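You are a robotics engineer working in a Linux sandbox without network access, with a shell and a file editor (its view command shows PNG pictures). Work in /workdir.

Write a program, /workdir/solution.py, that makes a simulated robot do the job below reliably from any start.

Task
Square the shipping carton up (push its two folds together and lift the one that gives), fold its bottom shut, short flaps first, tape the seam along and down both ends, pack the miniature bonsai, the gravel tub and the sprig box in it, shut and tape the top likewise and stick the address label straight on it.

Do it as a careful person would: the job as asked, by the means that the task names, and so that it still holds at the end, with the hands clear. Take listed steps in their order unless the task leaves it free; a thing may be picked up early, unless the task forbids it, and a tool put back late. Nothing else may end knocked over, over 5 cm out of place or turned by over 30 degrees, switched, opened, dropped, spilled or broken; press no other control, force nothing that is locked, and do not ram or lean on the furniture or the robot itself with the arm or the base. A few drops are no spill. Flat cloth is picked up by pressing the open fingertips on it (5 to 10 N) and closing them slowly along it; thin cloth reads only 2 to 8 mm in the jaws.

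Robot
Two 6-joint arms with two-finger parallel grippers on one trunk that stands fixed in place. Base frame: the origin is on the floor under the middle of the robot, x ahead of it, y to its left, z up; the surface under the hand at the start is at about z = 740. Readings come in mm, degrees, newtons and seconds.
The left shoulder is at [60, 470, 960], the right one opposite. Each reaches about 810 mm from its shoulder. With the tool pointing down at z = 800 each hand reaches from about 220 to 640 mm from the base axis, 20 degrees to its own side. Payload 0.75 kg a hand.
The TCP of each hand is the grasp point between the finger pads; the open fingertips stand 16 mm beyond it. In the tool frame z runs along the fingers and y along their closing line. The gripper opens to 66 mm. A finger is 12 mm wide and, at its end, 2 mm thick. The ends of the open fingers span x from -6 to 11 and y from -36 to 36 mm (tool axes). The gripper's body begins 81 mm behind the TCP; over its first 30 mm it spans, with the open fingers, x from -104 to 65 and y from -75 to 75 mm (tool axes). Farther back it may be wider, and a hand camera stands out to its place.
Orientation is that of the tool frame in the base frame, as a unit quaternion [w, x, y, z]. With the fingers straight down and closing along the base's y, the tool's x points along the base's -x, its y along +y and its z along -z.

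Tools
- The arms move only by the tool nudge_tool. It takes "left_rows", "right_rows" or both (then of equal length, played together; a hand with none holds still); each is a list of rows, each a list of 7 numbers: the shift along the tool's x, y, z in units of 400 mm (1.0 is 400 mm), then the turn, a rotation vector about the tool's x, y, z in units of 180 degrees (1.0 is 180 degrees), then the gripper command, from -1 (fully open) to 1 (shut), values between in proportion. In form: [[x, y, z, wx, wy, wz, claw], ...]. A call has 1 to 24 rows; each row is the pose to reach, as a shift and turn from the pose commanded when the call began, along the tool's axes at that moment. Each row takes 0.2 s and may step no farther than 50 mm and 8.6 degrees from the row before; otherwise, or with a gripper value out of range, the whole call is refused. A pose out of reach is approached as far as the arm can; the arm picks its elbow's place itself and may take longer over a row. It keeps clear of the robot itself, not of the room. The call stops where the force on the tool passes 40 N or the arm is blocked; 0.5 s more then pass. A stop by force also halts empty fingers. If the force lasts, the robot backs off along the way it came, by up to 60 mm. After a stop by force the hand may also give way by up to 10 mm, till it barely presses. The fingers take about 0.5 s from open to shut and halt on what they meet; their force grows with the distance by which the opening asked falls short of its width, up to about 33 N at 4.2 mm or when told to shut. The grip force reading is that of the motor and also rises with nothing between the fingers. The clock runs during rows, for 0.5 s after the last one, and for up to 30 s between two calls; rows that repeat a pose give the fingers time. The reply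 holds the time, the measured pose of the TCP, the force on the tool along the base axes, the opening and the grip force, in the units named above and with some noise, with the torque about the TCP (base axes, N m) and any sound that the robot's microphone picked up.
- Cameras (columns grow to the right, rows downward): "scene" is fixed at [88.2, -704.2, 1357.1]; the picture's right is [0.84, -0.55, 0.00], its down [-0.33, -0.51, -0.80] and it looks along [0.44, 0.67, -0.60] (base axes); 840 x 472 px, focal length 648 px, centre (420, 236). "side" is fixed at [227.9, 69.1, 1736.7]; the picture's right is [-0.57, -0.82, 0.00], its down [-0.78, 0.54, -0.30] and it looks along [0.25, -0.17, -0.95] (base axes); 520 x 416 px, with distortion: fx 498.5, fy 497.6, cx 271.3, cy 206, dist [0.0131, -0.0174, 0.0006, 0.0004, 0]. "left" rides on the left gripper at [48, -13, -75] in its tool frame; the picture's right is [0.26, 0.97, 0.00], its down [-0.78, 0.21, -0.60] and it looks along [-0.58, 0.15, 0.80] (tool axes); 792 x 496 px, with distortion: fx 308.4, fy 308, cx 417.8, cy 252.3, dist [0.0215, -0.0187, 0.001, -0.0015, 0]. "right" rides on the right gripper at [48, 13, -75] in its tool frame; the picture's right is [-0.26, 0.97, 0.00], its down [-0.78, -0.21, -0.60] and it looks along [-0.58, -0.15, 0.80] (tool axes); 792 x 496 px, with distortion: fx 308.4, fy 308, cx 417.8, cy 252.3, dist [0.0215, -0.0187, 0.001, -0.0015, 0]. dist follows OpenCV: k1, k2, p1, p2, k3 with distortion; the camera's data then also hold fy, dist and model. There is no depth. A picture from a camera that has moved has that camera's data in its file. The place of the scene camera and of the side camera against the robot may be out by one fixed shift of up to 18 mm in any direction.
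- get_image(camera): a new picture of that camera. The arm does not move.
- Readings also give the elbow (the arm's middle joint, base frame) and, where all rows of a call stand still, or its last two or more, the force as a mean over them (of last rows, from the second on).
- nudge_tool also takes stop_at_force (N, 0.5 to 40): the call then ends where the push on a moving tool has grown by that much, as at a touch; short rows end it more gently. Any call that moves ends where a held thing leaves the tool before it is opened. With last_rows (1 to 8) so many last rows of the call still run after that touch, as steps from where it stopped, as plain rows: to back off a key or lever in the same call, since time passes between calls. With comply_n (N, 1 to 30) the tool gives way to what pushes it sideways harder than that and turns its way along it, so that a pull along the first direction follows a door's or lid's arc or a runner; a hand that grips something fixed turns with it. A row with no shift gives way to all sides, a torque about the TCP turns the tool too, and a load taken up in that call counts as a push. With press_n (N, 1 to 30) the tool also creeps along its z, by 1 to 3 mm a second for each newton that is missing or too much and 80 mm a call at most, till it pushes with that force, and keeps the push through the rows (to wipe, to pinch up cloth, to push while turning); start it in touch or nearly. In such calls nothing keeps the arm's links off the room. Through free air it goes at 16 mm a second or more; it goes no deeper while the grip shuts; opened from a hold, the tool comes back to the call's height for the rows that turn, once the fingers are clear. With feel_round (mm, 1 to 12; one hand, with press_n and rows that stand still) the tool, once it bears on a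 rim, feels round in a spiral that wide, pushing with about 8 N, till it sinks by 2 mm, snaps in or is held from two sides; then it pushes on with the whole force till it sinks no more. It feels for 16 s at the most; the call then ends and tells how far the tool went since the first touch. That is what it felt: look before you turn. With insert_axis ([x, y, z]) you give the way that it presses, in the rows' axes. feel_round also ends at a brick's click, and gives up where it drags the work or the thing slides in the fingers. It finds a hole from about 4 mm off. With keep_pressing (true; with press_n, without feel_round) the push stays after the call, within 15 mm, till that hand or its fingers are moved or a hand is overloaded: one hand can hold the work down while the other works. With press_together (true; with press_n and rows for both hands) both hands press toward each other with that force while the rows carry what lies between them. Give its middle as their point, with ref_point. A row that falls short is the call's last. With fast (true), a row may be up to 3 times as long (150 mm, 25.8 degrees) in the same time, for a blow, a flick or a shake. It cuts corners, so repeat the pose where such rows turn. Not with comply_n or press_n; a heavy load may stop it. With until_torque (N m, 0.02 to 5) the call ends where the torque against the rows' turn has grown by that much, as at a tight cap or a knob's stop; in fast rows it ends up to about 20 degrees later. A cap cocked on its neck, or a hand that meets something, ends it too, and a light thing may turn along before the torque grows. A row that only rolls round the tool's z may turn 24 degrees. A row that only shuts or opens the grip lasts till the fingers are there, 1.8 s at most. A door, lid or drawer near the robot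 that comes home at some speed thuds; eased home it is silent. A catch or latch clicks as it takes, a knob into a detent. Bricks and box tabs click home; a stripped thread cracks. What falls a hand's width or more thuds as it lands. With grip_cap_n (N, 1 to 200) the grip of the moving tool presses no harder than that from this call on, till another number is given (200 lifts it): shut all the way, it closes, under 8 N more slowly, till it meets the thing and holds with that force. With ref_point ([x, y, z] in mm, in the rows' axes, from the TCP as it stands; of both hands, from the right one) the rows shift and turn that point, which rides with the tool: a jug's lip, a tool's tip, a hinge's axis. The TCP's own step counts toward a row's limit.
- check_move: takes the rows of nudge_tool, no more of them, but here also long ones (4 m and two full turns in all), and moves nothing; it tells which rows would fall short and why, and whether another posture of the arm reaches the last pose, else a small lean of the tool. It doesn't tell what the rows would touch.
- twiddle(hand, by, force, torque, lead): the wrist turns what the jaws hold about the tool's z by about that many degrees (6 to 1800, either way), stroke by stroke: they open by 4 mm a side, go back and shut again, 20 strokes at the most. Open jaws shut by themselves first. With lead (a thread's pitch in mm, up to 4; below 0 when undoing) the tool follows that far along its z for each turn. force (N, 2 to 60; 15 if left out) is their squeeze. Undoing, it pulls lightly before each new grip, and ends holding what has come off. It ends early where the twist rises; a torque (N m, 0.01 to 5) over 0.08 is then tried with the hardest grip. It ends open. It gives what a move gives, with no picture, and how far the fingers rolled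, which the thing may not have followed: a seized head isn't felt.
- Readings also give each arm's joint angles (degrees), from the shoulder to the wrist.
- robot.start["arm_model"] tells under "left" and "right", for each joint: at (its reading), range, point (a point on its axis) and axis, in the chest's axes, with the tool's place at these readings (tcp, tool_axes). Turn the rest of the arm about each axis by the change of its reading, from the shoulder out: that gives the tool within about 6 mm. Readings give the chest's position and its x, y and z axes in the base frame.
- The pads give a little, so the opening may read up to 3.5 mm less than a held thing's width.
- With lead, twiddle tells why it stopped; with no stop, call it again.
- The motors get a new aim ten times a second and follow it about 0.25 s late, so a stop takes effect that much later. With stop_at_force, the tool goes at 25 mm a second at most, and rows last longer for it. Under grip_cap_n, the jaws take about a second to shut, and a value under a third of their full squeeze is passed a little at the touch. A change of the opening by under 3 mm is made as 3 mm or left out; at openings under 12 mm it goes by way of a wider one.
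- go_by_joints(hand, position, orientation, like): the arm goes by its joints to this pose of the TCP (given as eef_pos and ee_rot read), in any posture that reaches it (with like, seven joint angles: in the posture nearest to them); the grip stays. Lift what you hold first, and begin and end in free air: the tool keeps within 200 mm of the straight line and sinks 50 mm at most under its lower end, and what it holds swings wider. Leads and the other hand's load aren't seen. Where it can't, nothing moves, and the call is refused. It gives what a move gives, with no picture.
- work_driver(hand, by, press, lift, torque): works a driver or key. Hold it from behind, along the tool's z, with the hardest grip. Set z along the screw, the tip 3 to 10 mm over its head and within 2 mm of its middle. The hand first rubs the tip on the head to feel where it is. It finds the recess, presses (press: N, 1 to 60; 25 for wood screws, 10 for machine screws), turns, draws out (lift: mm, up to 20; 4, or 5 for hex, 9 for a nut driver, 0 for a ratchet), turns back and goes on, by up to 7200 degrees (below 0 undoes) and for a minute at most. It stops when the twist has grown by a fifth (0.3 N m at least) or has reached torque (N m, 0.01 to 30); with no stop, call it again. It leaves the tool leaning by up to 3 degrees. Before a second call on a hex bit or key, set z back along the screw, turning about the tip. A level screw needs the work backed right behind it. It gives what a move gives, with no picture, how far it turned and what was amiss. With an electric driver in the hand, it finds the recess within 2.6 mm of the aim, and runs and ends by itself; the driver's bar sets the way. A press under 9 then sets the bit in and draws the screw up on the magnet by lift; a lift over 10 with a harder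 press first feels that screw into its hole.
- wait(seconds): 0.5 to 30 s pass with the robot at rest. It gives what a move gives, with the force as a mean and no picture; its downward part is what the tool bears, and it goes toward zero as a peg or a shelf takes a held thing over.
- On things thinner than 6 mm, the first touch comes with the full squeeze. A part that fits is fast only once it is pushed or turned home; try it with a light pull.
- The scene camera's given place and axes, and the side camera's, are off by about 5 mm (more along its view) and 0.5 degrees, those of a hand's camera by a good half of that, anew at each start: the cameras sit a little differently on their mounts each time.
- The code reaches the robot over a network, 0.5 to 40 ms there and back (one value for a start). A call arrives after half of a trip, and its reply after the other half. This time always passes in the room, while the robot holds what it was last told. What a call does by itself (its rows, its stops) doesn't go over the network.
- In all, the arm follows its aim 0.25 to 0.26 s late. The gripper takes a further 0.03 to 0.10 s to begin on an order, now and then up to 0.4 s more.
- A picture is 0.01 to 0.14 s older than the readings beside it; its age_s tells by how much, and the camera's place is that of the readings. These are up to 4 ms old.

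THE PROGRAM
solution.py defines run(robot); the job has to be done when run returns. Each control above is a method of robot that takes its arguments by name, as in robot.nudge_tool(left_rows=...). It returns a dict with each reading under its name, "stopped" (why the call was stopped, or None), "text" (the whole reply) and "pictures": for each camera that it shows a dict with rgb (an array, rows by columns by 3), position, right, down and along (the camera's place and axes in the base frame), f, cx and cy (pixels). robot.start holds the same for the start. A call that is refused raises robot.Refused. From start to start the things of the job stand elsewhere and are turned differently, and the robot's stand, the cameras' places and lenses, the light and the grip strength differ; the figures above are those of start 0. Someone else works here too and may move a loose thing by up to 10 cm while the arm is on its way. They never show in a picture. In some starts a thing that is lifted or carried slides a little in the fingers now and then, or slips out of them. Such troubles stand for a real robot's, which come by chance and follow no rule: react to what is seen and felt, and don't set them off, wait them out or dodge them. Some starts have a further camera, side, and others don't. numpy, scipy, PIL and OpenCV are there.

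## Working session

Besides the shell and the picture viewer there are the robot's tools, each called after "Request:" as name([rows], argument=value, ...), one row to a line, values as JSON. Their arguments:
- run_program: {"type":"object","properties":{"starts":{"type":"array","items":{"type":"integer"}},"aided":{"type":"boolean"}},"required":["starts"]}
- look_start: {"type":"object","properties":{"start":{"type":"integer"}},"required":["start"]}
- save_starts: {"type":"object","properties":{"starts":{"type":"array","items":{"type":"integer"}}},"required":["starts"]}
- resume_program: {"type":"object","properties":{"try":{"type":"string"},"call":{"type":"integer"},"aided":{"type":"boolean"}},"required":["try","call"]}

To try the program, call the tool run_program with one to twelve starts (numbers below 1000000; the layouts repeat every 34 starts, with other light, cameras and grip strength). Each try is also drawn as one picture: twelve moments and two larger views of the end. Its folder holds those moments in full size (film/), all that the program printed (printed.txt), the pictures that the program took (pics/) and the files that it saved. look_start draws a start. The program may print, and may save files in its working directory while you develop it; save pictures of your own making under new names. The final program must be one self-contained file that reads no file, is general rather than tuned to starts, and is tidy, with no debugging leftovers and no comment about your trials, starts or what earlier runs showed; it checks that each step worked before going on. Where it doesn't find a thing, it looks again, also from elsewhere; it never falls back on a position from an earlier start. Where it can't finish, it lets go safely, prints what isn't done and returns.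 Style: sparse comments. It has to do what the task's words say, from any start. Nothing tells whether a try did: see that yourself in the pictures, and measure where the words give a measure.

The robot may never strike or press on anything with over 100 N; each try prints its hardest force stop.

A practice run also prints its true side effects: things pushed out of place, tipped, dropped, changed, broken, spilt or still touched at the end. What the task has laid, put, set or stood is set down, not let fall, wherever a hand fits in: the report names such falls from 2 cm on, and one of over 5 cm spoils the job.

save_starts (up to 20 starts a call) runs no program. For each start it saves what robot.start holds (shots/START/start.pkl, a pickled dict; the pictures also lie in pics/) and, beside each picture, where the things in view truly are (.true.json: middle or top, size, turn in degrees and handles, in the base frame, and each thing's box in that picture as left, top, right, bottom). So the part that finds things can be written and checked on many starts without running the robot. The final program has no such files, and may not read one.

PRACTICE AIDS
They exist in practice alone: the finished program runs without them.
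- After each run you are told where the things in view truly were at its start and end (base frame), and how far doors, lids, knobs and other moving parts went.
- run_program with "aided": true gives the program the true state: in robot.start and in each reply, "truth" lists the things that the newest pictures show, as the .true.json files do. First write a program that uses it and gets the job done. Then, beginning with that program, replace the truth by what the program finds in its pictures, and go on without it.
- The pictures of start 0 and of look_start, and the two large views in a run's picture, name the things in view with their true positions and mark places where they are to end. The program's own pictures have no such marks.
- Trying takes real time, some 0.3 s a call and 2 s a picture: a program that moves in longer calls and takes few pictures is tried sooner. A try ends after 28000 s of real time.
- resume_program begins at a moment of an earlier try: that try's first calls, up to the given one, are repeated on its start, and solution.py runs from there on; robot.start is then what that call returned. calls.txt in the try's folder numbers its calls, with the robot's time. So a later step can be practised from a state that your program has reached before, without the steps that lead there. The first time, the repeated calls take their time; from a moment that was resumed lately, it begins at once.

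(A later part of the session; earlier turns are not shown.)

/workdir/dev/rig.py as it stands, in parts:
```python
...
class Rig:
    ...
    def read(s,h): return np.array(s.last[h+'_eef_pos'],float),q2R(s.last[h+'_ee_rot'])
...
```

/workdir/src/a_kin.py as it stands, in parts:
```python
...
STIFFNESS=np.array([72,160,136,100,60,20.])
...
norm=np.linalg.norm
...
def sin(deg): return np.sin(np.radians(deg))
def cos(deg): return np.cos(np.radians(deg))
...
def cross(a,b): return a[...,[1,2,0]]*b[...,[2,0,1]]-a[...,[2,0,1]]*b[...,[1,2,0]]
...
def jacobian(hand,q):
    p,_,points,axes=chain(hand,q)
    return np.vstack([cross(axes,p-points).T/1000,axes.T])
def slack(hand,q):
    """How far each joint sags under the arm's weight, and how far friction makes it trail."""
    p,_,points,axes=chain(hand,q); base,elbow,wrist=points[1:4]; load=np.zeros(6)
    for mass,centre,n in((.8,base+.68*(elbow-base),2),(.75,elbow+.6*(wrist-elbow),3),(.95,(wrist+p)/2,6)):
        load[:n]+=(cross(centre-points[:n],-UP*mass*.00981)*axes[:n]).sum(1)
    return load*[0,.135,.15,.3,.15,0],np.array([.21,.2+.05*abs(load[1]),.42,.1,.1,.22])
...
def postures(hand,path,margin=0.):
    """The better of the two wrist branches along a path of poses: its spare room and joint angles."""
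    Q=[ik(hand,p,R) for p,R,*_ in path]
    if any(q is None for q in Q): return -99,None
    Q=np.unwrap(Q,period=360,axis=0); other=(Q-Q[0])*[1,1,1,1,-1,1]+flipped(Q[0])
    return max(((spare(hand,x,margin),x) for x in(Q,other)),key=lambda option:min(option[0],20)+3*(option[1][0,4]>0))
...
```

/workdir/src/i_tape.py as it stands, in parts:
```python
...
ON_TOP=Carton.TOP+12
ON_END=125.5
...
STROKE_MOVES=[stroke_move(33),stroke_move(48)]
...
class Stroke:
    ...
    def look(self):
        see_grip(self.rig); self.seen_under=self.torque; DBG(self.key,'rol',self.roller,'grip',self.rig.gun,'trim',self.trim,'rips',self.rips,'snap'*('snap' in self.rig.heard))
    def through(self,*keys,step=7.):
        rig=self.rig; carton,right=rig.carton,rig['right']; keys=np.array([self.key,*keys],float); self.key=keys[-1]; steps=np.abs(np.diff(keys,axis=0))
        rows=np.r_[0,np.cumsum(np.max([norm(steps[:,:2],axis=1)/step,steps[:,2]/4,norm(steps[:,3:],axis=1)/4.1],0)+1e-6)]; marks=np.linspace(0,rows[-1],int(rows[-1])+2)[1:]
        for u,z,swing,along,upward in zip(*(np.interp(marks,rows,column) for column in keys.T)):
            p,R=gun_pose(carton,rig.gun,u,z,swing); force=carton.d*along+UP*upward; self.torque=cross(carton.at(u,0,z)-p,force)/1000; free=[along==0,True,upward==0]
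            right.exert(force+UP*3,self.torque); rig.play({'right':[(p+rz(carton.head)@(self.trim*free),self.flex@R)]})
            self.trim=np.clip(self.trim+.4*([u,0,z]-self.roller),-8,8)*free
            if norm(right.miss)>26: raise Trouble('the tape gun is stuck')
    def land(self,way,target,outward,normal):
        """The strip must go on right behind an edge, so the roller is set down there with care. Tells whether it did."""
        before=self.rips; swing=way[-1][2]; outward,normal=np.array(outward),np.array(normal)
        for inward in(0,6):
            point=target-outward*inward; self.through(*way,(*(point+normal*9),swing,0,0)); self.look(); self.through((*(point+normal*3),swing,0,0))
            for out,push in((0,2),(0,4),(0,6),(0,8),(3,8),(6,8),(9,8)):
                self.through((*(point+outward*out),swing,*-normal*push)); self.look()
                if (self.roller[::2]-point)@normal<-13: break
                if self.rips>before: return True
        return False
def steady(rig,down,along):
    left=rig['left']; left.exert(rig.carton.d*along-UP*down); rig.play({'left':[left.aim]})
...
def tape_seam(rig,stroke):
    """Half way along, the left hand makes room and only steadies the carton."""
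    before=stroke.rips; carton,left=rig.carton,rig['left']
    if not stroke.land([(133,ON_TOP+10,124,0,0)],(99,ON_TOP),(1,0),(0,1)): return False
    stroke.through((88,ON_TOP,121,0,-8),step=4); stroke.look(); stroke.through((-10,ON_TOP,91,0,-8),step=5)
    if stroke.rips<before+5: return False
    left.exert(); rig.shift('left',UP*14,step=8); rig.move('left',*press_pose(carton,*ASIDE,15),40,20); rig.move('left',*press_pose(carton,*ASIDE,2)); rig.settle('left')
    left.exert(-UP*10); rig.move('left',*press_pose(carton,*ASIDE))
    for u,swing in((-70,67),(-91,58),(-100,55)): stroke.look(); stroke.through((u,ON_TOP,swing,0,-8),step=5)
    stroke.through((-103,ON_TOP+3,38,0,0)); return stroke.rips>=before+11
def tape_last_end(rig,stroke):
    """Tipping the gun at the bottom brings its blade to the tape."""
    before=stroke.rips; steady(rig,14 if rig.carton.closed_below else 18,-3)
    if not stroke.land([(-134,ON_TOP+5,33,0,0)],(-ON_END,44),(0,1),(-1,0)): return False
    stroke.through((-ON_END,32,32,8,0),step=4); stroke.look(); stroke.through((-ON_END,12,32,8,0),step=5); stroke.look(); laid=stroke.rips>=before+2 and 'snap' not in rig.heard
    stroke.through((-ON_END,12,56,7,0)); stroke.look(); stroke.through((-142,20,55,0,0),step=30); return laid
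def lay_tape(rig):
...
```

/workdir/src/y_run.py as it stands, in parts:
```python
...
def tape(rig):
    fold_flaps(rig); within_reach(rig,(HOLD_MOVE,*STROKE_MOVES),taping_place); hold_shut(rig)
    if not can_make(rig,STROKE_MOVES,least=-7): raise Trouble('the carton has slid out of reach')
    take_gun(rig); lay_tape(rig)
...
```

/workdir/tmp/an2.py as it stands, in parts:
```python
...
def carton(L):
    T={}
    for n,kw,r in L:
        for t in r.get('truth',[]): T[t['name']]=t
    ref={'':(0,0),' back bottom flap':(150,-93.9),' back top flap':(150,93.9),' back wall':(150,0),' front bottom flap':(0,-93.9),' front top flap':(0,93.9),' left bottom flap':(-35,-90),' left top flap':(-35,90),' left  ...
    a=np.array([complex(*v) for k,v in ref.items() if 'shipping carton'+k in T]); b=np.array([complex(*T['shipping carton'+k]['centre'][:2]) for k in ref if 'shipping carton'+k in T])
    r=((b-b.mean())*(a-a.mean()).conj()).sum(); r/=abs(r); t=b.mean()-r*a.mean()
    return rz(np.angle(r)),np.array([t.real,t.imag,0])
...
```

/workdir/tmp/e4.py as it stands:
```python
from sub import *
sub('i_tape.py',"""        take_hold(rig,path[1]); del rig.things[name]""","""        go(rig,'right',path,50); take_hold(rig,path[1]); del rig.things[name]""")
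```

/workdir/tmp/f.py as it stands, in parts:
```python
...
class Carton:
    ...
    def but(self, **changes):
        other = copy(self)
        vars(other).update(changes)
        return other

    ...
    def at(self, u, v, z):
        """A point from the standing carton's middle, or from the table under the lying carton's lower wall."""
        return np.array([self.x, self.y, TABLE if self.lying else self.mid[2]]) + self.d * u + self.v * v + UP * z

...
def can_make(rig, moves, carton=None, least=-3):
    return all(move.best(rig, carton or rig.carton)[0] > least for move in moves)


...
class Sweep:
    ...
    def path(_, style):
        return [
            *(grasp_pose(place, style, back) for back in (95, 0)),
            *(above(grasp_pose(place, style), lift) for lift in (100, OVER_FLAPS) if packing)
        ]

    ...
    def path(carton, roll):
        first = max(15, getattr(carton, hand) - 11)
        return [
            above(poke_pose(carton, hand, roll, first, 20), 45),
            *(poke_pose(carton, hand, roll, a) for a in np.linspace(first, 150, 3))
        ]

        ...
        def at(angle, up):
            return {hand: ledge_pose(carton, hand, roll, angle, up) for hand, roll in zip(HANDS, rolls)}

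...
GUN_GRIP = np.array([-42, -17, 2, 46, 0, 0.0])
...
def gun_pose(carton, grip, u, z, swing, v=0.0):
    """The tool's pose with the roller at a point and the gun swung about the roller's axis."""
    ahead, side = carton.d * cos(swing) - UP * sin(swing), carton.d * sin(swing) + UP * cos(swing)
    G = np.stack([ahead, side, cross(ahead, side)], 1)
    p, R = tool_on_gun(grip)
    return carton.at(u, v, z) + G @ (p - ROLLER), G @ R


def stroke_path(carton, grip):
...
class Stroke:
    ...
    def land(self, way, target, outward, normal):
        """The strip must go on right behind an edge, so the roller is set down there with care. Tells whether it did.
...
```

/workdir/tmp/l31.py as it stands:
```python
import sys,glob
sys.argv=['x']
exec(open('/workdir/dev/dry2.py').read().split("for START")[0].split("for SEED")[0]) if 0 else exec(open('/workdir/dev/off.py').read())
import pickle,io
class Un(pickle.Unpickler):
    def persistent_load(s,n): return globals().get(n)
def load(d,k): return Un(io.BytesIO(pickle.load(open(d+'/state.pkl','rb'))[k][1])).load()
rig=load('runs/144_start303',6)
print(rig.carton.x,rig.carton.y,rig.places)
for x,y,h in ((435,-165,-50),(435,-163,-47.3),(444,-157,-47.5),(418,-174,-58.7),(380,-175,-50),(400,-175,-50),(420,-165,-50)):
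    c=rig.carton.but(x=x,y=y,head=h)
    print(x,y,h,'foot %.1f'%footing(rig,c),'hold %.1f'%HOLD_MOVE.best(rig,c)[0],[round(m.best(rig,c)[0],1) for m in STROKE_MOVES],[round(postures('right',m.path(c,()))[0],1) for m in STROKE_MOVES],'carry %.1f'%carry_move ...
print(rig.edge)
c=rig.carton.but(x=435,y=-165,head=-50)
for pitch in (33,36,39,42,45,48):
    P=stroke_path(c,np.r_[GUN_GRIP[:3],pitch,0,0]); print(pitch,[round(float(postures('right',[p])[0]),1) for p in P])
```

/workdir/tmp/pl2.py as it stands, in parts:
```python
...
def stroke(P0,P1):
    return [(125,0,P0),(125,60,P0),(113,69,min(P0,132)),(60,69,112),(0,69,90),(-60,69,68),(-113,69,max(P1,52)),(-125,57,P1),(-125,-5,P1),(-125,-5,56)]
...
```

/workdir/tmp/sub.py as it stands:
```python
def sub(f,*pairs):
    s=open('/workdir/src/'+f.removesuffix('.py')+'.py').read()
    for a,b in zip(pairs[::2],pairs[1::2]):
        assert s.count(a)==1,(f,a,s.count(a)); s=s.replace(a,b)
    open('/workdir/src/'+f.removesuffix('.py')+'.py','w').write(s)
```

```bash
cd /workdir; cat > tmp/land.py <<'E'
import glob,re,pickle,os,sys
import numpy as np
from scipy.spatial.transform import Rotation
from multiprocessing import Pool
def unit(v): return v/np.linalg.norm(v)
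def job(f):
    d=os.path.dirname(f); rows=[]; lines=open(f).read().split('\n')
    P=[re.match(r'(\d+) (-?\d+),(\d+),(\d+),(\S+),(\S+) rol (\S+) grip (\S+) trim (\S+) rips (\d+)',l) for l in lines]; P=[m for m in P if m]
    if not P or not os.path.exists(d+'/log.pkl'): return []
    L=pickle.load(open(d+'/log.pkl','rb')); end=[l for l in lines if l.startswith('end ')]
    off=int(end[0].split()[1])-(len(L)-1) if end else 0
    last={}; k0=0
    for m in P:
        k=int(m.group(1))-off
        for j in range(k0,k+1):
            for t in L[j][2].get('truth',[]): last[t['name']]=(j,t)
        k0=k+1; T={n:t for n,(j,t) in last.items()}
        if 'red tape gun' not in T or 'shipping carton' not in T: continue
        fresh=last['shipping carton'][0]==k and last['shipping carton back wall'][0]==k
        g=T['red tape gun']; c=np.array(g['centre']); hd=np.array(g['handles'][0]); r=next(L[j][2] for j in range(k,0,-1) if 'right_ee_rot' in L[j][2])
        a,b=np.array(T['shipping carton']['centre']),np.array(T['shipping carton back wall']['centre']); mid=(a+b)/2; v=unit((a-b)*[1,1,0]); dd=np.cross(v,[0,0,1])
        if dd[1]>0: dd=-dd; v=-v
        e=unit(c-hd); w,x,y,z=r['right_ee_rot']; ty=Rotation.from_quat([x,y,z,w]).as_matrix()[:,1]; n=ty*np.sign(ty@np.cross(dd,[0,0,1])); n=unit(n-e*(n@e))
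        ang=np.arcsin(17/np.linalg.norm(c-hd)); f2=np.cross(n,e); A=e*np.cos(ang)-f2*np.sin(ang); B=np.cross(n,A)
        rol=c+144*A-50*B; M=np.stack([dd,v,[0,0,1]])
        rows.append(dict(f=d[5:],k=k+off,key=[float(m.group(i)) for i in range(2,7)],est=list(map(float,m.group(7).split(','))),grip=list(map(float,m.group(8).split(','))),rips=int(m.group(10)),true=M@(rol-mid),fresh=fresh,swing=np.degrees(np.arctan2(-A[2],A@dd)),n=M@n,mid=mid,gt=(g['yaw'],g['tilt']),ct=T['shipping carton']['tilt']))
    return rows
if __name__=='__main__':
    os.chdir('/workdir'); F=sorted(glob.glob(sys.argv[1]+'/out.txt'))
    with Pool(6) as p: R=sum(p.map(job,F),[])
    pickle.dump(R,open('tmp/land.pkl','wb')); print(len(R))
E
nproc; time python3 tmp/land.py 'runs/1[2-4]*'; cat > tmp/land2.py <<'E'
import pickle,numpy as np,sys
np.set_printoptions(suppress=True,precision=1,linewidth=170)
R=pickle.load(open('/workdir/tmp/land.pkl','rb'))
for name in sys.argv[1:]:
    for r in R:
        if r['f']==name and r['key'][0]<-80 and r['key'][2]>=33 and r['key'][2]!=56: print(r['f'],r['k'],np.array(r['key']),'est',np.array(r['est']),'true',r['true'],'sw %.0f'%r['swing'],'n',r['n']*57.3,r['rips'],r['fresh'],r['ct'])
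E
python3 tmp/land2.py 123_start110 132_start228
```

```text
2
3509
132_start228 573 [-91.  69.  58.   0.  -8.] est [-92.    1.4  68. ] true [-39.8 -74.1 116.7] sw 48 n [42.4 -1.5 38.5] 15 True 90
132_start228 591 [-134.   44.   33.    0.    0.] est [-128.     1.2   50. ] true [-101.7  -75.4  116.8] sw 22 n [21.2 -1.7 53.2] 15 True 90
132_start228 594 [-126.   44.   33.    2.    0.] est [-123.    -2.3   44. ] true [-96.4 -76.9 109.2] sw 23 n [22.4 -1.1 52.7] 15 True 90
132_start228 596 [-126.   44.   33.    4.    0.] est [-122.    -1.7   45. ] true [-94.5 -75.8 112.6] sw 22 n [21.7 -0.9 53. ] 15 True 90
132_start228 598 [-126.   44.   33.    6.    0.] est [-119.    -2.7   48. ] true [-99.9 -74.8 115.1] sw 22 n [21.5 -1.9 53.1] 15 True 90
132_start228 600 [-126.   44.   33.    8.    0.] est [-108.    -1.6   51. ] true [-108.8  -75.3  116.9] sw 22 n [20.6 -4.  53.3] 16 True 90
132_start228 611 [-134.   38.   33.    0.    0.] est [-154.     0.6   24. ] true [-137.   -70.    84.6] sw 32 n [29.2 -5.5 49. ] 16 True 90
132_start228 614 [-126.   38.   33.    2.    0.] est [-122.    -1.6   42. ] true [-116.8  -74.7  107.4] sw 23 n [21.4 -4.  53. ] 16 True 90
132_start228 1078 [-91.  69.  58.   0.  -8.] est [-91.    0.8  68. ] true [-40.5 -75.2 118.8] sw 47 n [41.7 -2.7 39.2] 14 True 90
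132_start228 1096 [-134.   44.   33.    0.    0.] est [-132.     1.2   46. ] true [-105.5  -72.3  111.7] sw 24 n [23.3 -1.7 52.3] 14 True 90
132_start228 1099 [-126.   44.   33.    2.    0.] est [-119.    -2.5   46. ] true [-97.7 -76.  112.6] sw 23 n [22.2 -1.7 52.8] 14 True 90
132_start228 1101 [-126.   44.   33.    4.    0.] est [-116.   -2.   46.] true [-95.5 -73.9 111.4] sw 24 n [22.8 -1.3 52.6] 14 True 90
132_start228 1103 [-126.   44.   33.    6.    0.] est [-115.    -1.7   47. ] true [-95.7 -73.1 109.6] sw 24 n [23.5 -1.3 52.3] 14 True 90
132_start228 1105 [-126.   44.   33.    8.    0.] est [-121.     0.3   44. ] true [-94.5 -73.  110.2] sw 25 n [23.5 -1.7 52.2] 14 True 90
132_start228 1107 [-126.   47.   33.    8.    0.] est [-120.     3.1   45. ] true [-94.3 -72.1 110.1] sw 25 n [24.  -1.6 52. ] 14 True 90
132_start228 1109 [-126.   50.   33.    8.    0.] est [-120.    5.   46.] true [-94.7 -70.2 112.3] sw 25 n [23.5 -1.6 52.2] 14 True 90
132_start228 1111 [-126.   53.   33.    8.    0.] est [-120.    -0.1   51. ] true [-97.5 -73.7 117.4] sw 24 n [22.7 -1.7 52.6] 14 True 90
132_start228 1121 [-134.   38.   33.    0.    0.] est [-147.     1.4   26. ] true [-116.4  -75.    88.8] sw 29 n [27.7 -2.2 50.1] 14 True 90
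132_start228 1124 [-126.   38.   33.    2.    0.] est [-120.    -1.4   42. ] true [-98.  -77.3 110.9] sw 22 n [21.1 -1.8 53.3] 14 True 90
132_start228 1126 [-126.   38.   33.    4.    0.] est [-119.    -1.1   42. ] true [-98.4 -77.2 108.7] sw 23 n [21.6 -1.8 53. ] 14 True 90
132_start228 1128 [-126.   38.   33.    6.    0.] est [-119.    -1.1   42. ] true [-98.4 -77.2 108.8] sw 23 n [21.6 -1.7 53. ] 14 True 90
132_start228 1130 [-126.   38.   33.    8.    0.] est [-119.    -0.3   42. ] true [-98.3 -77.2 108. ] sw 22 n [21.6 -1.5 53.1] 14 True 90
132_start228 1132 [-126.   41.   33.    8.    0.] est [-119.    -1.7   41. ] true [-97.4 -75.7 106.9] sw 23 n [22.1 -1.4 52.8] 14 True 90
132_start228 1134 [-126.   44.   33.    8.    0.] est [-119.    -1.9   41. ] true [-97.7 -77.  109.2] sw 23 n [21.7 -1.3 53. ] 14 True 90
132_start228 1136 [-126.   47.   33.    8.    0.] est [-119.    -1.5   44. ] true [-98.  -76.9 110.3] sw 23 n [22.3 -1.  52.8] 14 True 90
132_start228 1364 [-91.  69.  58.   0.  -8.] est [-94.    1.8  68. ] true [-38.7 -75.3 116.7] sw 48 n [42.4 -2.2 38.5] 14 True 90
132_start228 1382 [-134.   44.   33.    0.    0.] est [-128.    -0.6   48. ] true [-101.1  -74.4  115.9] sw 22 n [21.1 -1.9 53.3] 14 True 90
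132_start228 1385 [-126.   44.   33.    2.    0.] est [-125.    -0.9   44. ] true [-96.7 -74.6 110.3] sw 23 n [22.4 -1.5 52.7] 14 True 90
132_start228 1387 [-126.   44.   33.    4.    0.] est [-124.     0.1   44. ] true [-95.8 -74.4 109.9] sw 24 n [22.9 -1.6 52.5] 15 True 90
real	0m11.493s
user	0m17.595s
sys	0m2.689s
```

```bash
cd /workdir/tmp; python3 - <<'E'
s=open('land.py').read()
s=s.replace("n=ty*np.sign(ty@np.cross(dd,[0,0,1])); n=unit(n-e*(n@e))","n=np.cross(dd,[0,0,1]); n=unit(n-e*(n@e))")
open('land.py','w').write(s)
E
cd ..; python3 tmp/land.py 'runs/1[2-4]*'; python3 tmp/land2.py 123_start110 132_start228 144_start337| cut -c1-170; ls runs/123_start110
```

```text
3509
132_start228 573 [-91.  69.  58.   0.  -8.] est [-92.    1.4  68. ] true [-93.6   1.   67.3] sw 58 n [ -0.2 -57.3   0.2] 15 True 90
132_start228 591 [-134.   44.   33.    0.    0.] est [-128.     1.2   50. ] true [-128.7   -0.3   49.1] sw 32 n [  0.  -57.3  -0. ] 15 True 90
132_start228 594 [-126.   44.   33.    2.    0.] est [-123.    -2.3   44. ] true [-124.4   -1.9   41.1] sw 33 n [ -0.6 -57.3   0.3] 15 True 90
132_start228 596 [-126.   44.   33.    4.    0.] est [-122.    -1.7   45. ] true [-122.6   -0.8   44.3] sw 33 n [  0.  -57.3  -0. ] 15 True 90
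132_start228 598 [-126.   44.   33.    6.    0.] est [-119.    -2.7   48. ] true [-123.5   -0.2   46.7] sw 32 n [ -2.8 -57.2   1.1] 15 True 90
132_start228 600 [-126.   44.   33.    8.    0.] est [-108.    -1.6   51. ] true [-124.6   -1.4   48.3] sw 32 n [ -7.7 -56.7   3.1] 16 True 90
132_start228 611 [-134.   38.   33.    0.    0.] est [-154.     0.6   24. ] true [-166.5    4.4   23.2] sw 42 n [ -4.4 -57.1   2.7] 16 True 90
132_start228 614 [-126.   38.   33.    2.    0.] est [-122.    -1.6   42. ] true [-134.7   -0.5   39.4] sw 33 n [ -6.7 -56.8   2.8] 16 True 90
132_start228 1078 [-91.  69.  58.   0.  -8.] est [-91.    0.8  68. ] true [-90.8  -0.3  67.9] sw 57 n [ -1.4 -57.3   1.5] 14 True 90
132_start228 1096 [-134.   44.   33.    0.    0.] est [-132.     1.2   46. ] true [-133.     2.4   44.6] sw 34 n [ -1.5 -57.3   0.7] 14 True 90
132_start228 1099 [-126.   44.   33.    2.    0.] est [-119.    -2.5   46. ] true [-122.9   -1.2   44.3] sw 33 n [ -2.3 -57.2   1. ] 14 True 90
132_start228 1101 [-126.   44.   33.    4.    0.] est [-116.   -2.   46.] true [-122.6    0.9   43.4] sw 34 n [ -1.5 -57.3   0.7] 14 True 90
132_start228 1103 [-126.   44.   33.    6.    0.] est [-115.    -1.7   47. ] true [-124.2    1.8   42.2] sw 35 n [ -1.2 -57.3   0.5] 14 True 90
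132_start228 1105 [-126.   44.   33.    8.    0.] est [-121.     0.3   44. ] true [-122.8    1.9   43.2] sw 35 n [ -1.2 -57.3   0.5] 14 True 90
132_start228 1107 [-126.   47.   33.    8.    0.] est [-120.     3.1   45. ] true [-123.2    2.7   43.4] sw 35 n [ -1.2 -57.3   0.5] 14 True 90
132_start228 1109 [-126.   50.   33.    8.    0.] est [-120.    5.   46.] true [-123.     4.7   45.2] sw 35 n [ -1.2 -57.3   0.5] 14 True 90
132_start228 1111 [-126.   53.   33.    8.    0.] est [-120.    -0.1   51. ] true [-123.4    1.    49.5] sw 34 n [ -2.3 -57.2   1. ] 14 True 90
132_start228 1121 [-134.   38.   33.    0.    0.] est [-147.     1.4   26. ] true [-150.1   -0.1   25.1] sw 39 n [ -0.9 -57.3   0.5] 14 True 90
132_start228 1124 [-126.   38.   33.    2.    0.] est [-120.    -1.4   42. ] true [-122.2   -2.4   42.4] sw 32 n [ -1.9 -57.3   0.8] 14 True 90
132_start228 1126 [-126.   38.   33.    4.    0.] est [-119.    -1.1   42. ] true [-123.3   -2.4   40.5] sw 32 n [ -1.9 -57.3   0.8] 14 True 90
132_start228 1128 [-126.   38.   33.    6.    0.] est [-119.    -1.1   42. ] true [-123.3   -2.4   40.5] sw 32 n [ -1.9 -57.3   0.8] 14 True 90
132_start228 1130 [-126.   38.   33.    8.    0.] est [-119.    -0.3   42. ] true [-123.3   -2.4   39.5] sw 32 n [ -1.9 -57.3   0.8] 14 True 90
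132_start228 1132 [-126.   41.   33.    8.    0.] est [-119.    -1.7   41. ] true [-123.5   -1.    38.7] sw 33 n [ -1.7 -57.3   0.7] 14 True 90
132_start228 1134 [-126.   44.   33.    8.    0.] est [-119.    -1.9   41. ] true [-122.9   -2.1   40.2] sw 33 n [ -2.1 -57.3   0.9] 14 True 90
132_start228 1136 [-126.   47.   33.    8.    0.] est [-119.    -1.5   44. ] true [-123.9   -2.1   41.3] sw 33 n [ -2.1 -57.3   0.9] 14 True 90
132_start228 1364 [-91.  69.  58.   0.  -8.] est [-94.    1.8  68. ] true [-91.   -0.6  67.4] sw 58 n [ -0.7 -57.3   0.8] 14 True 90
132_start228 1382 [-134.   44.   33.    0.    0.] est [-128.    -0.6   48. ] true [-126.6    0.5   48. ] sw 32 n [ -1.  -57.3   0.4] 14 True 90
132_start228 1385 [-126.   44.   33.    2.    0.] est [-125.    -0.9   44. ] true [-124.1    0.5   42.5] sw 33 n [ -1.  -57.3   0.4] 14 True 90
132_start228 1387 [-126.   44.   33.    4.    0.] est [-124.     0.1   44. ] true [-123.7    0.5   42.7] sw 34 n [ -1.  -57.3   0.4] 15 True 90
144_start337 588 [-91.  69.  58.   0.  -8.] est [-87.    2.3  68. ] true [-86.8  -1.6  67.7] sw 56 n [  0.6 -57.3  -0.6] 14 True 90
144_start337 606 [-134.   44.   33.    0.    0.] est [-130.     1.9   41. ] true [-133.    -2.5   39. ] sw 35 n [  1.  -57.3  -0.5] 15 True 90
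144_start337 609 [-126.   44.   33.    2.    0.] est [-121.    -3.4   49. ] true [-124.1   -6.3   47.4] sw 33 n [  1.2 -57.3  -0.5] 15 True 90
144_start337 611 [-126.   44.   33.    4.    0.] est [-118.    -1.3   43. ] true [-121.6   -4.4   41.4] sw 33 n [  1.2 -57.3  -0.5] 15 True 90
144_start337 613 [-126.   44.   33.    6.    0.] est [-118.    -0.9   44. ] true [-123.7   -2.8   41.4] sw 34 n [  1.5 -57.3  -0.7] 15 True 90
144_start337 615 [-126.   44.   33.    8.    0.] est [-119.    0.   44.] true [-122.9   -2.4   44. ] sw 35 n [ -0.9 -57.3   0.4] 16 True 90
calls.txt
film.png
out.txt
printed.txt
solution.py
state.pkl
```

```bash
cd /workdir; cat > tmp/land3.py <<'E'
import pickle,numpy as np,collections
np.set_printoptions(suppress=True,precision=1,linewidth=170)
R=pickle.load(open('/workdir/tmp/land.pkl','rb'))
for name,sel,ax,sg in (('end',lambda r:r['key'][2]==33,0,3),('top',lambda r:r['key'][2]==124,2,4)):
    out=[]; cur=None
    for r in R:
        if not sel(r): cur=None; continue
        push=abs(r['key'][sg])
        if cur is None: cur=dict(f=r['f'],r0=r['rips'],seq=[]); out.append(cur)
        if 'need' in cur: continue
        cur['seq'].append((push,r['est'][ax],r['true'][ax],r['grip'][5]))
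        if r['rips']>cur['r0']: cur['need']=push+2*max(0,len(cur['seq'])-5); cur['u']=r['est'][ax]; cur['t']=r['true'][ax]; cur['flex']=r['grip'][5]-cur['seq'][0][3]
    G=collections.defaultdict(list)
    for c in out: G[min(c.get('need',99),12) if 'need' in c else 99].append(c)
    print(name)
    for k in sorted(G):
        v=G[k]; u=np.array([c.get('u',c['seq'][-1][1]) for c in v]); t=np.array([c.get('t',0) for c in v]); print(k,len(v),'est',np.percentile(u,[10,50,90]),'true',np.percentile(t,[10,50,90]),'flex',np.percentile([c.get('flex',0) for c in v],[10,50,90]))
E
python3 tmp/land3.py; grep -n "def give" -A3 src/b_rig.py | cut -c1-300; grep -n "def exert" -A3 src/b_rig.py | cut -c1-300; cat >> tmp/l31.py <<'E'
for x,y in((380,-175),(435,-165)):
    c=rig.carton.but(x=x,y=y,head=-50); p,R=gun_pose(c,GUN_GRIP,-125.5,44,33); q=postures('right',stroke_path(c,GUN_GRIP)+[(p,R)])[1][-1]
    J=jacobian('right',q); w=np.r_[c.d,cross(c.at(-125.5,0,44)-p,c.d)/1000]; tau=J.T@w
    print(x,q,'mm/N',(tau**2/STIFFNESS).sum()*1000,'tau',tau*10,'friction N',slack('right',q)[1]*np.pi/180*STIFFNESS/np.abs(tau), 'dead band mm',(np.abs(tau)*np.radians(slack('right',q)[1])).sum()*1000)
E
python3 tmp/l31.py | tail -2
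```

```text
end
2.0 10 est [-127.  -123.  -121.7] true [-124.4 -123.6 -123. ] flex [0.3 1.  1.4]
4.0 28 est [-127.3 -125.  -122. ] true [-124.1 -123.2 -122.1] flex [1.  2.3 2.8]
6.0 81 est [-125. -122. -119.] true [-124.2 -123.  -122.1] flex [1.6 3.1 4.8]
8.0 61 est [-124. -121. -117.] true [-124.3 -123.1 -122.2] flex [2.2 4.8 6.7]
10.0 4 est [-116.7 -116.  -116. ] true [-123.7 -123.1 -122.6] flex [5.2 5.3 5.8]
12 1 est [-115. -115. -115.] true [-124.2 -124.2 -124.2] flex [4. 4. 4.]
99 1 est [-119. -119. -119.] true [0. 0. 0.] flex [0. 0. 0.]
top
2.0 9 est [66.  67.  70.8] true [66.4 67.3 69. ] flex [0.3 0.8 3.1]
4.0 60 est [66. 67. 68.] true [66.2 66.8 67.7] flex [1.8 2.2 3. ]
6.0 103 est [65. 67. 67.] true [65.8 66.8 67.8] flex [2.4 3.1 5.2]
8.0 13 est [65.  66.  67.8] true [65.6 67.1 68.1] flex [2.7 4.8 6.8]
12 1 est [66. 66. 66.] true [66.6 66.6 66.6] flex [7. 7. 7.]
34:    def give(self,direction):
35-        """Millimetres that the tool yields for each newton along a direction."""
36-        lever=direction@jacobian(self.hand,self.q)[:3]
37-        return 1000*(lever*lever/STIFFNESS).sum()
22:    def exert(self,force=(0,0,0),torque=(0,0,0)): self.wrench=np.r_[force,torque].astype(float)
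23-    @property
24-    def q(self): return self.angles+self.error[:6]
25-    @property
380 [ 94.1  30.   73.5 -67.7  87.8  38.7] mm/N 4.293294182506494 tau [-4.3  0.4  2.2 -0.8  2.2 -0.9] friction N [ 0.6 48.   4.5  2.1  0.5  0.8] dead band mm 4.494862496548805
435 [ 87.8  31.9  70.2 -68.8  82.5  35.1] mm/N 4.8372139082080565 tau [-4.8  0.3  2.  -1.   2.1 -0.9] friction N [ 0.5 53.7  5.   1.7  0.5  0.8] dead band mm 4.497617080466031
```

```bash
cd /workdir/tmp; python3 - <<'E'
from sub import sub
sub('i_tape.py' if 0 else '../src/i_tape.py' if 0 else 'i_tape.py',
"""    def land(self,way,target,outward,normal):
        \"\"\"The strip must go on right behind an edge, so the roller is set down there with care. Tells whether it did.\"\"\"""",
"""    def land(self,way,target,outward,normal,brace=lambda push:None):
        \"\"\"The strip must go on right behind an edge, so the roller is set down there with care. Returns the push to go on with, or None.\"\"\"""",
"point=target-outward*inward; self.through(*way,","brace(8); point=target-outward*inward; self.through(*way,",
"""((0,2),(0,4),(0,6),(0,8),(3,8),(6,8),(9,8)):
""","""((0,2),(0,4),(0,6),(0,8),(0,10),(3,10),(6,11),(9,11)):
                if push>8: brace(push)
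""",
"""                if self.rips>before: return True
        return False
""","""                if self.rips>before: return max(push,8)
""",
"""    before=stroke.rips; carton,left=rig.carton,rig['left']
    if not stroke.land([(133,ON_TOP+10,124,0,0)],(99,ON_TOP),(1,0),(0,1)): return False
    stroke.through((88,ON_TOP,121,0,-8),step=4); stroke.look(); stroke.through((-10,ON_TOP,91,0,-8),step=5)
""","""    before=stroke.rips; carton,left=rig.carton,rig['left']; push=stroke.land([(133,ON_TOP+10,124,0,0)],(99,ON_TOP),(1,0),(0,1))
    if not push: return False
    push=min(push,9); stroke.through((88,ON_TOP,121,0,-push),step=4); stroke.look(); stroke.through((-10,ON_TOP,91,0,-push),step=5)
""",
"stroke.through((u,ON_TOP,swing,0,-8),step=5)","stroke.through((u,ON_TOP,swing,0,-push),step=5)",
"""    before=stroke.rips; steady(rig,14 if rig.carton.closed_below else 18,-3)
    if not stroke.land([(-134,ON_TOP+5,33,0,0)],(-ON_END,44),(0,1),(-1,0)): return False
    stroke.through((-ON_END,32,32,8,0),step=4); stroke.look(); stroke.through((-ON_END,12,32,8,0),step=5);""",
"""    before=stroke.rips; down=14 if rig.carton.closed_below else 18
    push=stroke.land([(-134,ON_TOP+5,33,0,0)],(-ON_END,44),(0,1),(-1,0),lambda push:steady(rig,down,5-push))
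    if not push: return False
    stroke.through((-ON_END,32,32,push,0),step=4); stroke.look(); stroke.through((-ON_END,12,32,push,0),step=5);""",
"stroke.through((-ON_END,12,56,7,0))","stroke.through((-ON_END,12,56,push-1,0))")
sub('y_run.py',"if not can_make(rig,STROKE_MOVES,least=-7)","if not can_make(rig,map(stroke_move,(40,48)),least=-7)")
E
cd ..; cat tmp/sub.py; diff -r src bak/src_143 | grep -c '^<'; grep -n ATTEMPTS dev/hook.py
```

```text
def sub(f,*pairs):
    s=open('/workdir/src/'+f.removesuffix('.py')+'.py').read()
    for a,b in zip(pairs[::2],pairs[1::2]):
        assert s.count(a)==1,(f,a,s.count(a)); s=s.replace(a,b)
    open('/workdir/src/'+f.removesuffix('.py')+'.py','w').write(s)
16
```

```bash
cd /workdir/tmp; python3 - <<'E'
from sub import sub
sub('i_tape',
"""    before=stroke.rips; carton,left=rig.carton,rig['left']; push=stroke.land([(133,ON_TOP+10,124,0,0)],(99,ON_TOP),(1,0),(0,1))
    if not push: return False
    push=min(push,9); stroke.through((88,ON_TOP,121,0,-push),step=4); stroke.look(); stroke.through((-10,ON_TOP,91,0,-push),step=5)
""","""    before=stroke.rips; carton,left=rig.carton,rig['left']
    if not stroke.land([(133,ON_TOP+10,124,0,0)],(99,ON_TOP),(1,0),(0,1)): return False
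    stroke.through((88,ON_TOP,121,0,-8),step=4); stroke.look(); stroke.through((-10,ON_TOP,91,0,-8),step=5)
""",
"stroke.through((u,ON_TOP,swing,0,-push),step=5)","stroke.through((u,ON_TOP,swing,0,-8),step=5)",
"Returns the push to go on with, or None.","Returns the push at which it took, 8 N at least, or None.")
E
cd ..; diff -r bak/src_143 src; ./bd 6; grep -n "^ATTEMPTS" solution.py
```

```text
diff -r bak/src_143/i_tape.py src/i_tape.py
122,123c122,123
<     def land(self,way,target,outward,normal):
<         """The strip must go on right behind an edge, so the roller is set down there with care. Tells whether it did."""
---
>     def land(self,way,target,outward,normal,brace=lambda push:None):
>         """The strip must go on right behind an edge, so the roller is set down there with care. Returns the push at which it took, 8 N at least, or None."""
126,127c126,128
<             point=target-outward*inward; self.through(*way,(*(point+normal*9),swing,0,0)); self.look(); self.through((*(point+normal*3),swing,0,0))
<             for out,push in((0,2),(0,4),(0,6),(0,8),(3,8),(6,8),(9,8)):
---
>             brace(8); point=target-outward*inward; self.through(*way,(*(point+normal*9),swing,0,0)); self.look(); self.through((*(point+normal*3),swing,0,0))
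>             for out,push in((0,2),(0,4),(0,6),(0,8),(0,10),(3,10),(6,11),(9,11)):
>                 if push>8: brace(push)
130,131c131
<                 if self.rips>before: return True
<         return False
---
>                 if self.rips>before: return max(push,8)
152,155c152,156
<     before=stroke.rips; steady(rig,14 if rig.carton.closed_below else 18,-3)
<     if not stroke.land([(-134,ON_TOP+5,33,0,0)],(-ON_END,44),(0,1),(-1,0)): return False
<     stroke.through((-ON_END,32,32,8,0),step=4); stroke.look(); stroke.through((-ON_END,12,32,8,0),step=5); stroke.look(); laid=stroke.rips>=before+2 and 'snap' not in rig.heard
<     stroke.through((-ON_END,12,56,7,0)); stroke.look(); stroke.through((-142,20,55,0,0),step=30); return laid
---
>     before=stroke.rips; down=14 if rig.carton.closed_below else 18
>     push=stroke.land([(-134,ON_TOP+5,33,0,0)],(-ON_END,44),(0,1),(-1,0),lambda push:steady(rig,down,5-push))
>     if not push: return False
>     stroke.through((-ON_END,32,32,push,0),step=4); stroke.look(); stroke.through((-ON_END,12,32,push,0),step=5); stroke.look(); laid=stroke.rips>=before+2 and 'snap' not in rig.heard
>     stroke.through((-ON_END,12,56,push-1,0)); stroke.look(); stroke.through((-142,20,55,0,0),step=30); return laid
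diff -r bak/src_143/y_run.py src/y_run.py
16c16
<     if not can_make(rig,STROKE_MOVES,least=-7): raise Trouble('the carton has slid out of reach')
---
>     if not can_make(rig,map(stroke_move,(40,48)),least=-7): raise Trouble('the carton has slid out of reach')
1570:ATTEMPTS=6
```

```bash
cd /workdir; python3 - <<'E'
s=open('solution.py').read()
a="if self.rips>before: return max(push,8)"; assert s.count(a)==1
s=s.replace(a,"if self.rips>before and(normal[1] or push>=10+(self.rig.gun_home[1]<-540)): return max(push,8)")
open('solution.py','w').write(s)
E
```

```text
(no output)
```

Request:
run_program(starts=[303,337,371,110,228,230,229,253,270,106], aided=true)

```text
start 303: the program ran to its end; ended at 1159 s after 866 calls; force stops 0; side effects: none; picture: runs/145_start303/film.png
truly, at the start (base frame, mm): shipping carton middle [509.0, -148.0, 742.0], turned -102.0 degrees; miniature bonsai middle [559.0, 266.0, 783.0], turned 58.0 degrees; shipping carton inside top [460.0, -138.0, 818.0], turned -102.0 degrees; gravel tub middle [400.0, 53.0, 771.0], turned 128.0 degrees; sprig box middle [517.0, 74.0, 757.0], turned -148.0 degrees; address label middle [674.0, 162.0, 815.0], turned -81.0 degrees; shipping carton front bottom flap middle [417.0, -128.0, 742.0], turned to 0.0 degrees (shut 90.0, open 0.0); shipping carton left bottom flap middle [428.0, -95.0, 748.0], turned to 0.0 degrees (shut 90.0, open 0.0); shipping carton back bottom flap middle [386.0, -275.0, 751.0], turned to 0.0 degrees (shut 90.0, open 0.0); shipping carton left wall middle [516.0, -114.0, 748.0], turned to 2.0 degrees (shut 90.0, open 0.0); shipping carton back wall middle [478.0, -295.0, 751.0], turned to 178.0 degrees (shut 90.0, open 0.0);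 shipping carton left top flap middle [604.0, -132.0, 748.0], turned to 0.0 degrees (shut 90.0, open 0.0); shipping carton front top flap middle [601.0, -168.0, 742.0], turned to 0.0 degrees (shut 90.0, open 0.0); shipping carton back top flap middle [570.0, -314.0, 751.0], turned to 0.0 degrees (shut 90.0, open 0.0)
truly, at the end (base frame, mm): shipping carton middle [376.0, -207.0, 871.0], turned -51.0 degrees; miniature bonsai middle [556.0, 384.0, 783.0], turned 70.0 degrees; shipping carton inside top [436.0, -159.0, 921.0], turned -51.0 degrees; gravel tub middle [395.0, 412.0, 771.0], turned 170.0 degrees; sprig box middle [445.0, 314.0, 757.0], turned -129.0 degrees; address label middle [674.0, 162.0, 815.0], turned -81.0 degrees; shipping carton front bottom flap middle [400.0, -188.0, 950.0], turned to 53.3 degrees (shut 90.0, open 0.0); shipping carton right bottom flap middle [485.0, -219.0, 924.0], turned to 88.8 degrees (shut 90.0, open 0.0); shipping carton right wall middle [508.0, -249.0, 871.0], turned to 87.4 degrees (shut 90.0, open 0.0); shipping carton back bottom flap middle [476.0, -136.0, 950.0], turned to 53.2 degrees (shut 90.0, open 0.0); shipping carton front top flap middle [377.0, -207.0, 778.0], turned to 1.8 degrees (shut 90.0, open 0.0); shipping carton left bottom flap middle [391.0, -105.0, 924.0], turned to 88.9 degrees (shut 90.0, open 0.0); shipping carton right top flap middle [508.0, -249.0, 782.0], turned to 0.5 degrees (shut 90.0, open 0.0); shipping carton back wall middle [500.0, -116.0, 871.0], turned to 92.6 degrees (shut 90.0, open 0.0); shipping carton left wall middle [368.0, -75.0, 871.0], turned to 87.4 degrees (shut 90.0, open 0.0); red tape gun middle [595.0, -515.0, 769.0], turned 4.0 degrees
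truly, parts that move: shipping carton front bottom flap turns from 90 (shut) to 0 (open) degrees: 0 at the start, -3.6 to 90.3 on the way, 53.3 at the end; shipping carton left bottom flap turns from 90 (shut) to 0 (open) degrees: 0 at the start, -1.4 to 140.9 on the way, 88.9 at the end; shipping carton back bottom flap turns from 90 (shut) to 0 (open) degrees: 0 at the start, -4.4 to 90.3 on the way, 53.2 at the end; shipping carton left wall turns from 90 (shut) to 0 (open) degrees: 2 at the start, 2 to 133.2 on the way, 87.4 at the end; shipping carton back wall turns from 90 (shut) to 0 (open) degrees: 178 at the start, 46.8 to 178 on the way, 92.6 at the end; shipping carton left top flap turns from 90 (shut) to 0 (open) degrees: 0 at the start, 0 to 0.5 on the way, 0.5 at the end; shipping carton front top flap turns from 90 (shut) to 0 (open) degrees: 0 at the start, 0 to 3 on the way, 1.8 at the end; shipping carton back top flap turns from 90 (shut) to 0 (open) degrees: 0 at the start, 0 to 3.6 on the way, 1.4 at the end

start 337: the program ran to its end; ended at 722 s after 605 calls; force stops 0; side effects: post gun is still touched; picture: runs/145_start337/film.png
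truly, at the start (base frame, mm): shipping carton middle [509.0, -148.0, 742.0], turned -102.0 degrees; miniature bonsai middle [559.0, 266.0, 783.0], turned 58.0 degrees; shipping carton inside top [460.0, -138.0, 818.0], turned -102.0 degrees; gravel tub middle [400.0, 53.0, 771.0], turned 128.0 degrees; sprig box middle [517.0, 74.0, 757.0], turned -148.0 degrees; address label middle [674.0, 162.0, 815.0], turned -81.0 degrees; shipping carton back bottom flap middle [386.0, -275.0, 751.0], turned to 0.0 degrees (shut 90.0, open 0.0); shipping carton front bottom flap middle [417.0, -128.0, 742.0], turned to 0.0 degrees (shut 90.0, open 0.0); shipping carton left bottom flap middle [428.0, -95.0, 748.0], turned to 0.0 degrees (shut 90.0, open 0.0); shipping carton back wall middle [478.0, -295.0, 751.0], turned to 178.0 degrees (shut 90.0, open 0.0); shipping carton left wall middle [516.0, -114.0, 748.0], turned to 2.0 degrees (shut 90.0, open 0.0); shipping carton back top flap middle [570.0, -314.0, 751.0], turned to 0.0 degrees (shut 90.0, open 0.0); shipping carton front top flap middle [601.0, -168.0, 742.0], turned to 0.0 degrees (shut 90.0, open 0.0); shipping carton left top flap middle [604.0, -132.0, 748.0], turned to 0.0 degrees (shut 90.0, open 0.0)
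truly, at the end (base frame, mm): shipping carton middle [405.0, -219.0, 871.0], turned -40.0 degrees; miniature bonsai middle [554.0, 394.0, 783.0], turned 79.0 degrees; shipping carton inside top [455.0, -161.0, 921.0], turned -40.0 degrees; gravel tub middle [396.0, 401.0, 771.0], turned 168.0 degrees; sprig box middle [453.0, 313.0, 757.0], turned -130.0 degrees; address label middle [674.0, 162.0, 815.0], turned -81.0 degrees; red tape gun middle [551.0, -298.0, 1167.0], turned 131.0 degrees; shipping carton left bottom flap middle [399.0, -115.0, 923.0], turned to 90.0 degrees (shut 90.0, open 0.0); shipping carton left wall middle [371.0, -90.0, 871.0], turned to 88.3 degrees (shut 90.0, open 0.0); shipping carton front bottom flap middle [430.0, -190.0, 927.0], turned to 90.2 degrees (shut 90.0, open 0.0); shipping carton back bottom flap middle [483.0, -134.0, 927.0], turned to 90.3 degrees (shut 90.0, open 0.0); shipping carton back wall middle [507.0, -104.0, 871.0], turned to 91.7 degrees (shut 90.0, open 0.0); shipping carton left top flap middle [370.0, -89.0, 782.0], turned to -1.1 degrees (shut 90.0, open 0.0); shipping carton front top flap middle [406.0, -219.0, 778.0], turned to 0.6 degrees (shut 90.0, open 0.0); shipping carton back top flap middle [507.0, -104.0, 778.0], turned to -0.4 degrees (shut 90.0, open 0.0)
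truly, parts that move: shipping carton back bottom flap turns from 90 (shut) to 0 (open) degrees: 0 at the start, -4.1 to 90.3 on the way, 90.3 at the end; shipping carton front bottom flap turns from 90 (shut) to 0 (open) degrees: 0 at the start, -3.7 to 90.3 on the way, 90.2 at the end; shipping carton left bottom flap turns from 90 (shut) to 0 (open) degrees: 0 at the start, -0.7 to 139.8 on the way, 90 at the end; shipping carton back wall turns from 90 (shut) to 0 (open) degrees: 178 at the start, 46.7 to 178 on the way, 91.7 at the end; shipping carton left wall turns from 90 (shut) to 0 (open) degrees: 2 at the start, 2 to 133.3 on the way, 88.3 at the end; shipping carton back top flap turns from 90 (shut) to 0 (open) degrees: 0 at the start, -3.3 to 4.6 on the way, -0.4 at the end; shipping carton front top flap turns from 90 (shut) to 0 (open) degrees: 0 at the start, -0.1 to 4.5 on the way, 0.6 at the end; shipping carton left top flap turns from 90 (shut) to 0 (open) degrees: 0 at the start, -1.2 to 0 on the way, -1.1 at the end

start 371: the program ran to its end; ended at 730 s after 611 calls; force stops 0; side effects: post gun is still touched; picture: runs/145_start371/film.png
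truly, at the start (base frame, mm): miniature bonsai middle [559.0, 266.0, 783.0], turned 58.0 degrees; shipping carton inside top [460.0, -138.0, 818.0], turned -102.0 degrees; gravel tub middle [400.0, 53.0, 771.0], turned 128.0 degrees; sprig box middle [517.0, 74.0, 757.0], turned -148.0 degrees; address label middle [674.0, 162.0, 815.0], turned -81.0 degrees; shipping carton front bottom flap middle [417.0, -128.0, 742.0], turned to 0.0 degrees (shut 90.0, open 0.0); shipping carton left bottom flap middle [428.0, -95.0, 748.0], turned to 0.0 degrees (shut 90.0, open 0.0); shipping carton back bottom flap middle [386.0, -275.0, 751.0], turned to 0.0 degrees (shut 90.0, open 0.0); shipping carton left wall middle [516.0, -114.0, 748.0], turned to 2.0 degrees (shut 90.0, open 0.0); shipping carton right bottom flap middle [382.0, -310.0, 744.0], turned to -0.0 degrees (shut 90.0, open 0.0); shipping carton back wall middle [478.0, -295.0, 751.0], turned to 178.0 degrees (shut 90.0, open 0.0); shipping carton right wall middle [470.0, -329.0, 744.0], turned to 2.0 degrees (shut 90.0, open 0.0); shipping carton left top flap middle [604.0, -132.0, 748.0], turned to 0.0 degrees (shut 90.0, open 0.0); shipping carton front top flap middle [601.0, -168.0, 742.0], turned to 0.0 degrees (shut 90.0, open 0.0); shipping carton back top flap middle [570.0, -314.0, 751.0], turned to 0.0 degrees (shut 90.0, open 0.0); shipping carton right top flap middle [558.0, -348.0, 744.0], turned to -0.0 degrees (shut 90.0, open 0.0)
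truly, at the end (base frame, mm): shipping carton middle [388.0, -217.0, 871.0], turned -45.0 degrees; miniature bonsai middle [558.0, 381.0, 783.0], turned 70.0 degrees; shipping carton inside top [442.0, -162.0, 921.0], turned -45.0 degrees; gravel tub middle [398.0, 412.0, 771.0], turned 170.0 degrees; sprig box middle [442.0, 310.0, 757.0], turned -130.0 degrees; address label middle [674.0, 162.0, 815.0], turned -81.0 degrees; red tape gun middle [587.0, -320.0, 1162.0], turned 122.0 degrees; shipping carton left bottom flap middle [390.0, -113.0, 923.0], turned to 90.0 degrees (shut 90.0, open 0.0); shipping carton back bottom flap middle [473.0, -138.0, 927.0], turned to 90.3 degrees (shut 90.0, open 0.0); shipping carton front bottom flap middle [415.0, -189.0, 927.0], turned to 90.2 degrees (shut 90.0, open 0.0); shipping carton left wall middle [364.0, -85.0, 871.0], turned to 87.9 degrees (shut 90.0, open 0.0); shipping carton back wall middle [499.0, -111.0, 871.0], turned to 92.1 degrees (shut 90.0, open 0.0); shipping carton right bottom flap middle [497.0, -215.0, 923.0], turned to 90.0 degrees (shut 90.0, open 0.0); shipping carton left top flap middle [364.0, -85.0, 782.0], turned to -1.0 degrees (shut 90.0, open 0.0); shipping carton right wall middle [523.0, -242.0, 871.0], turned to 87.9 degrees (shut 90.0, open 0.0); shipping carton back top flap middle [499.0, -111.0, 778.0], turned to 0.4 degrees (shut 90.0, open 0.0)
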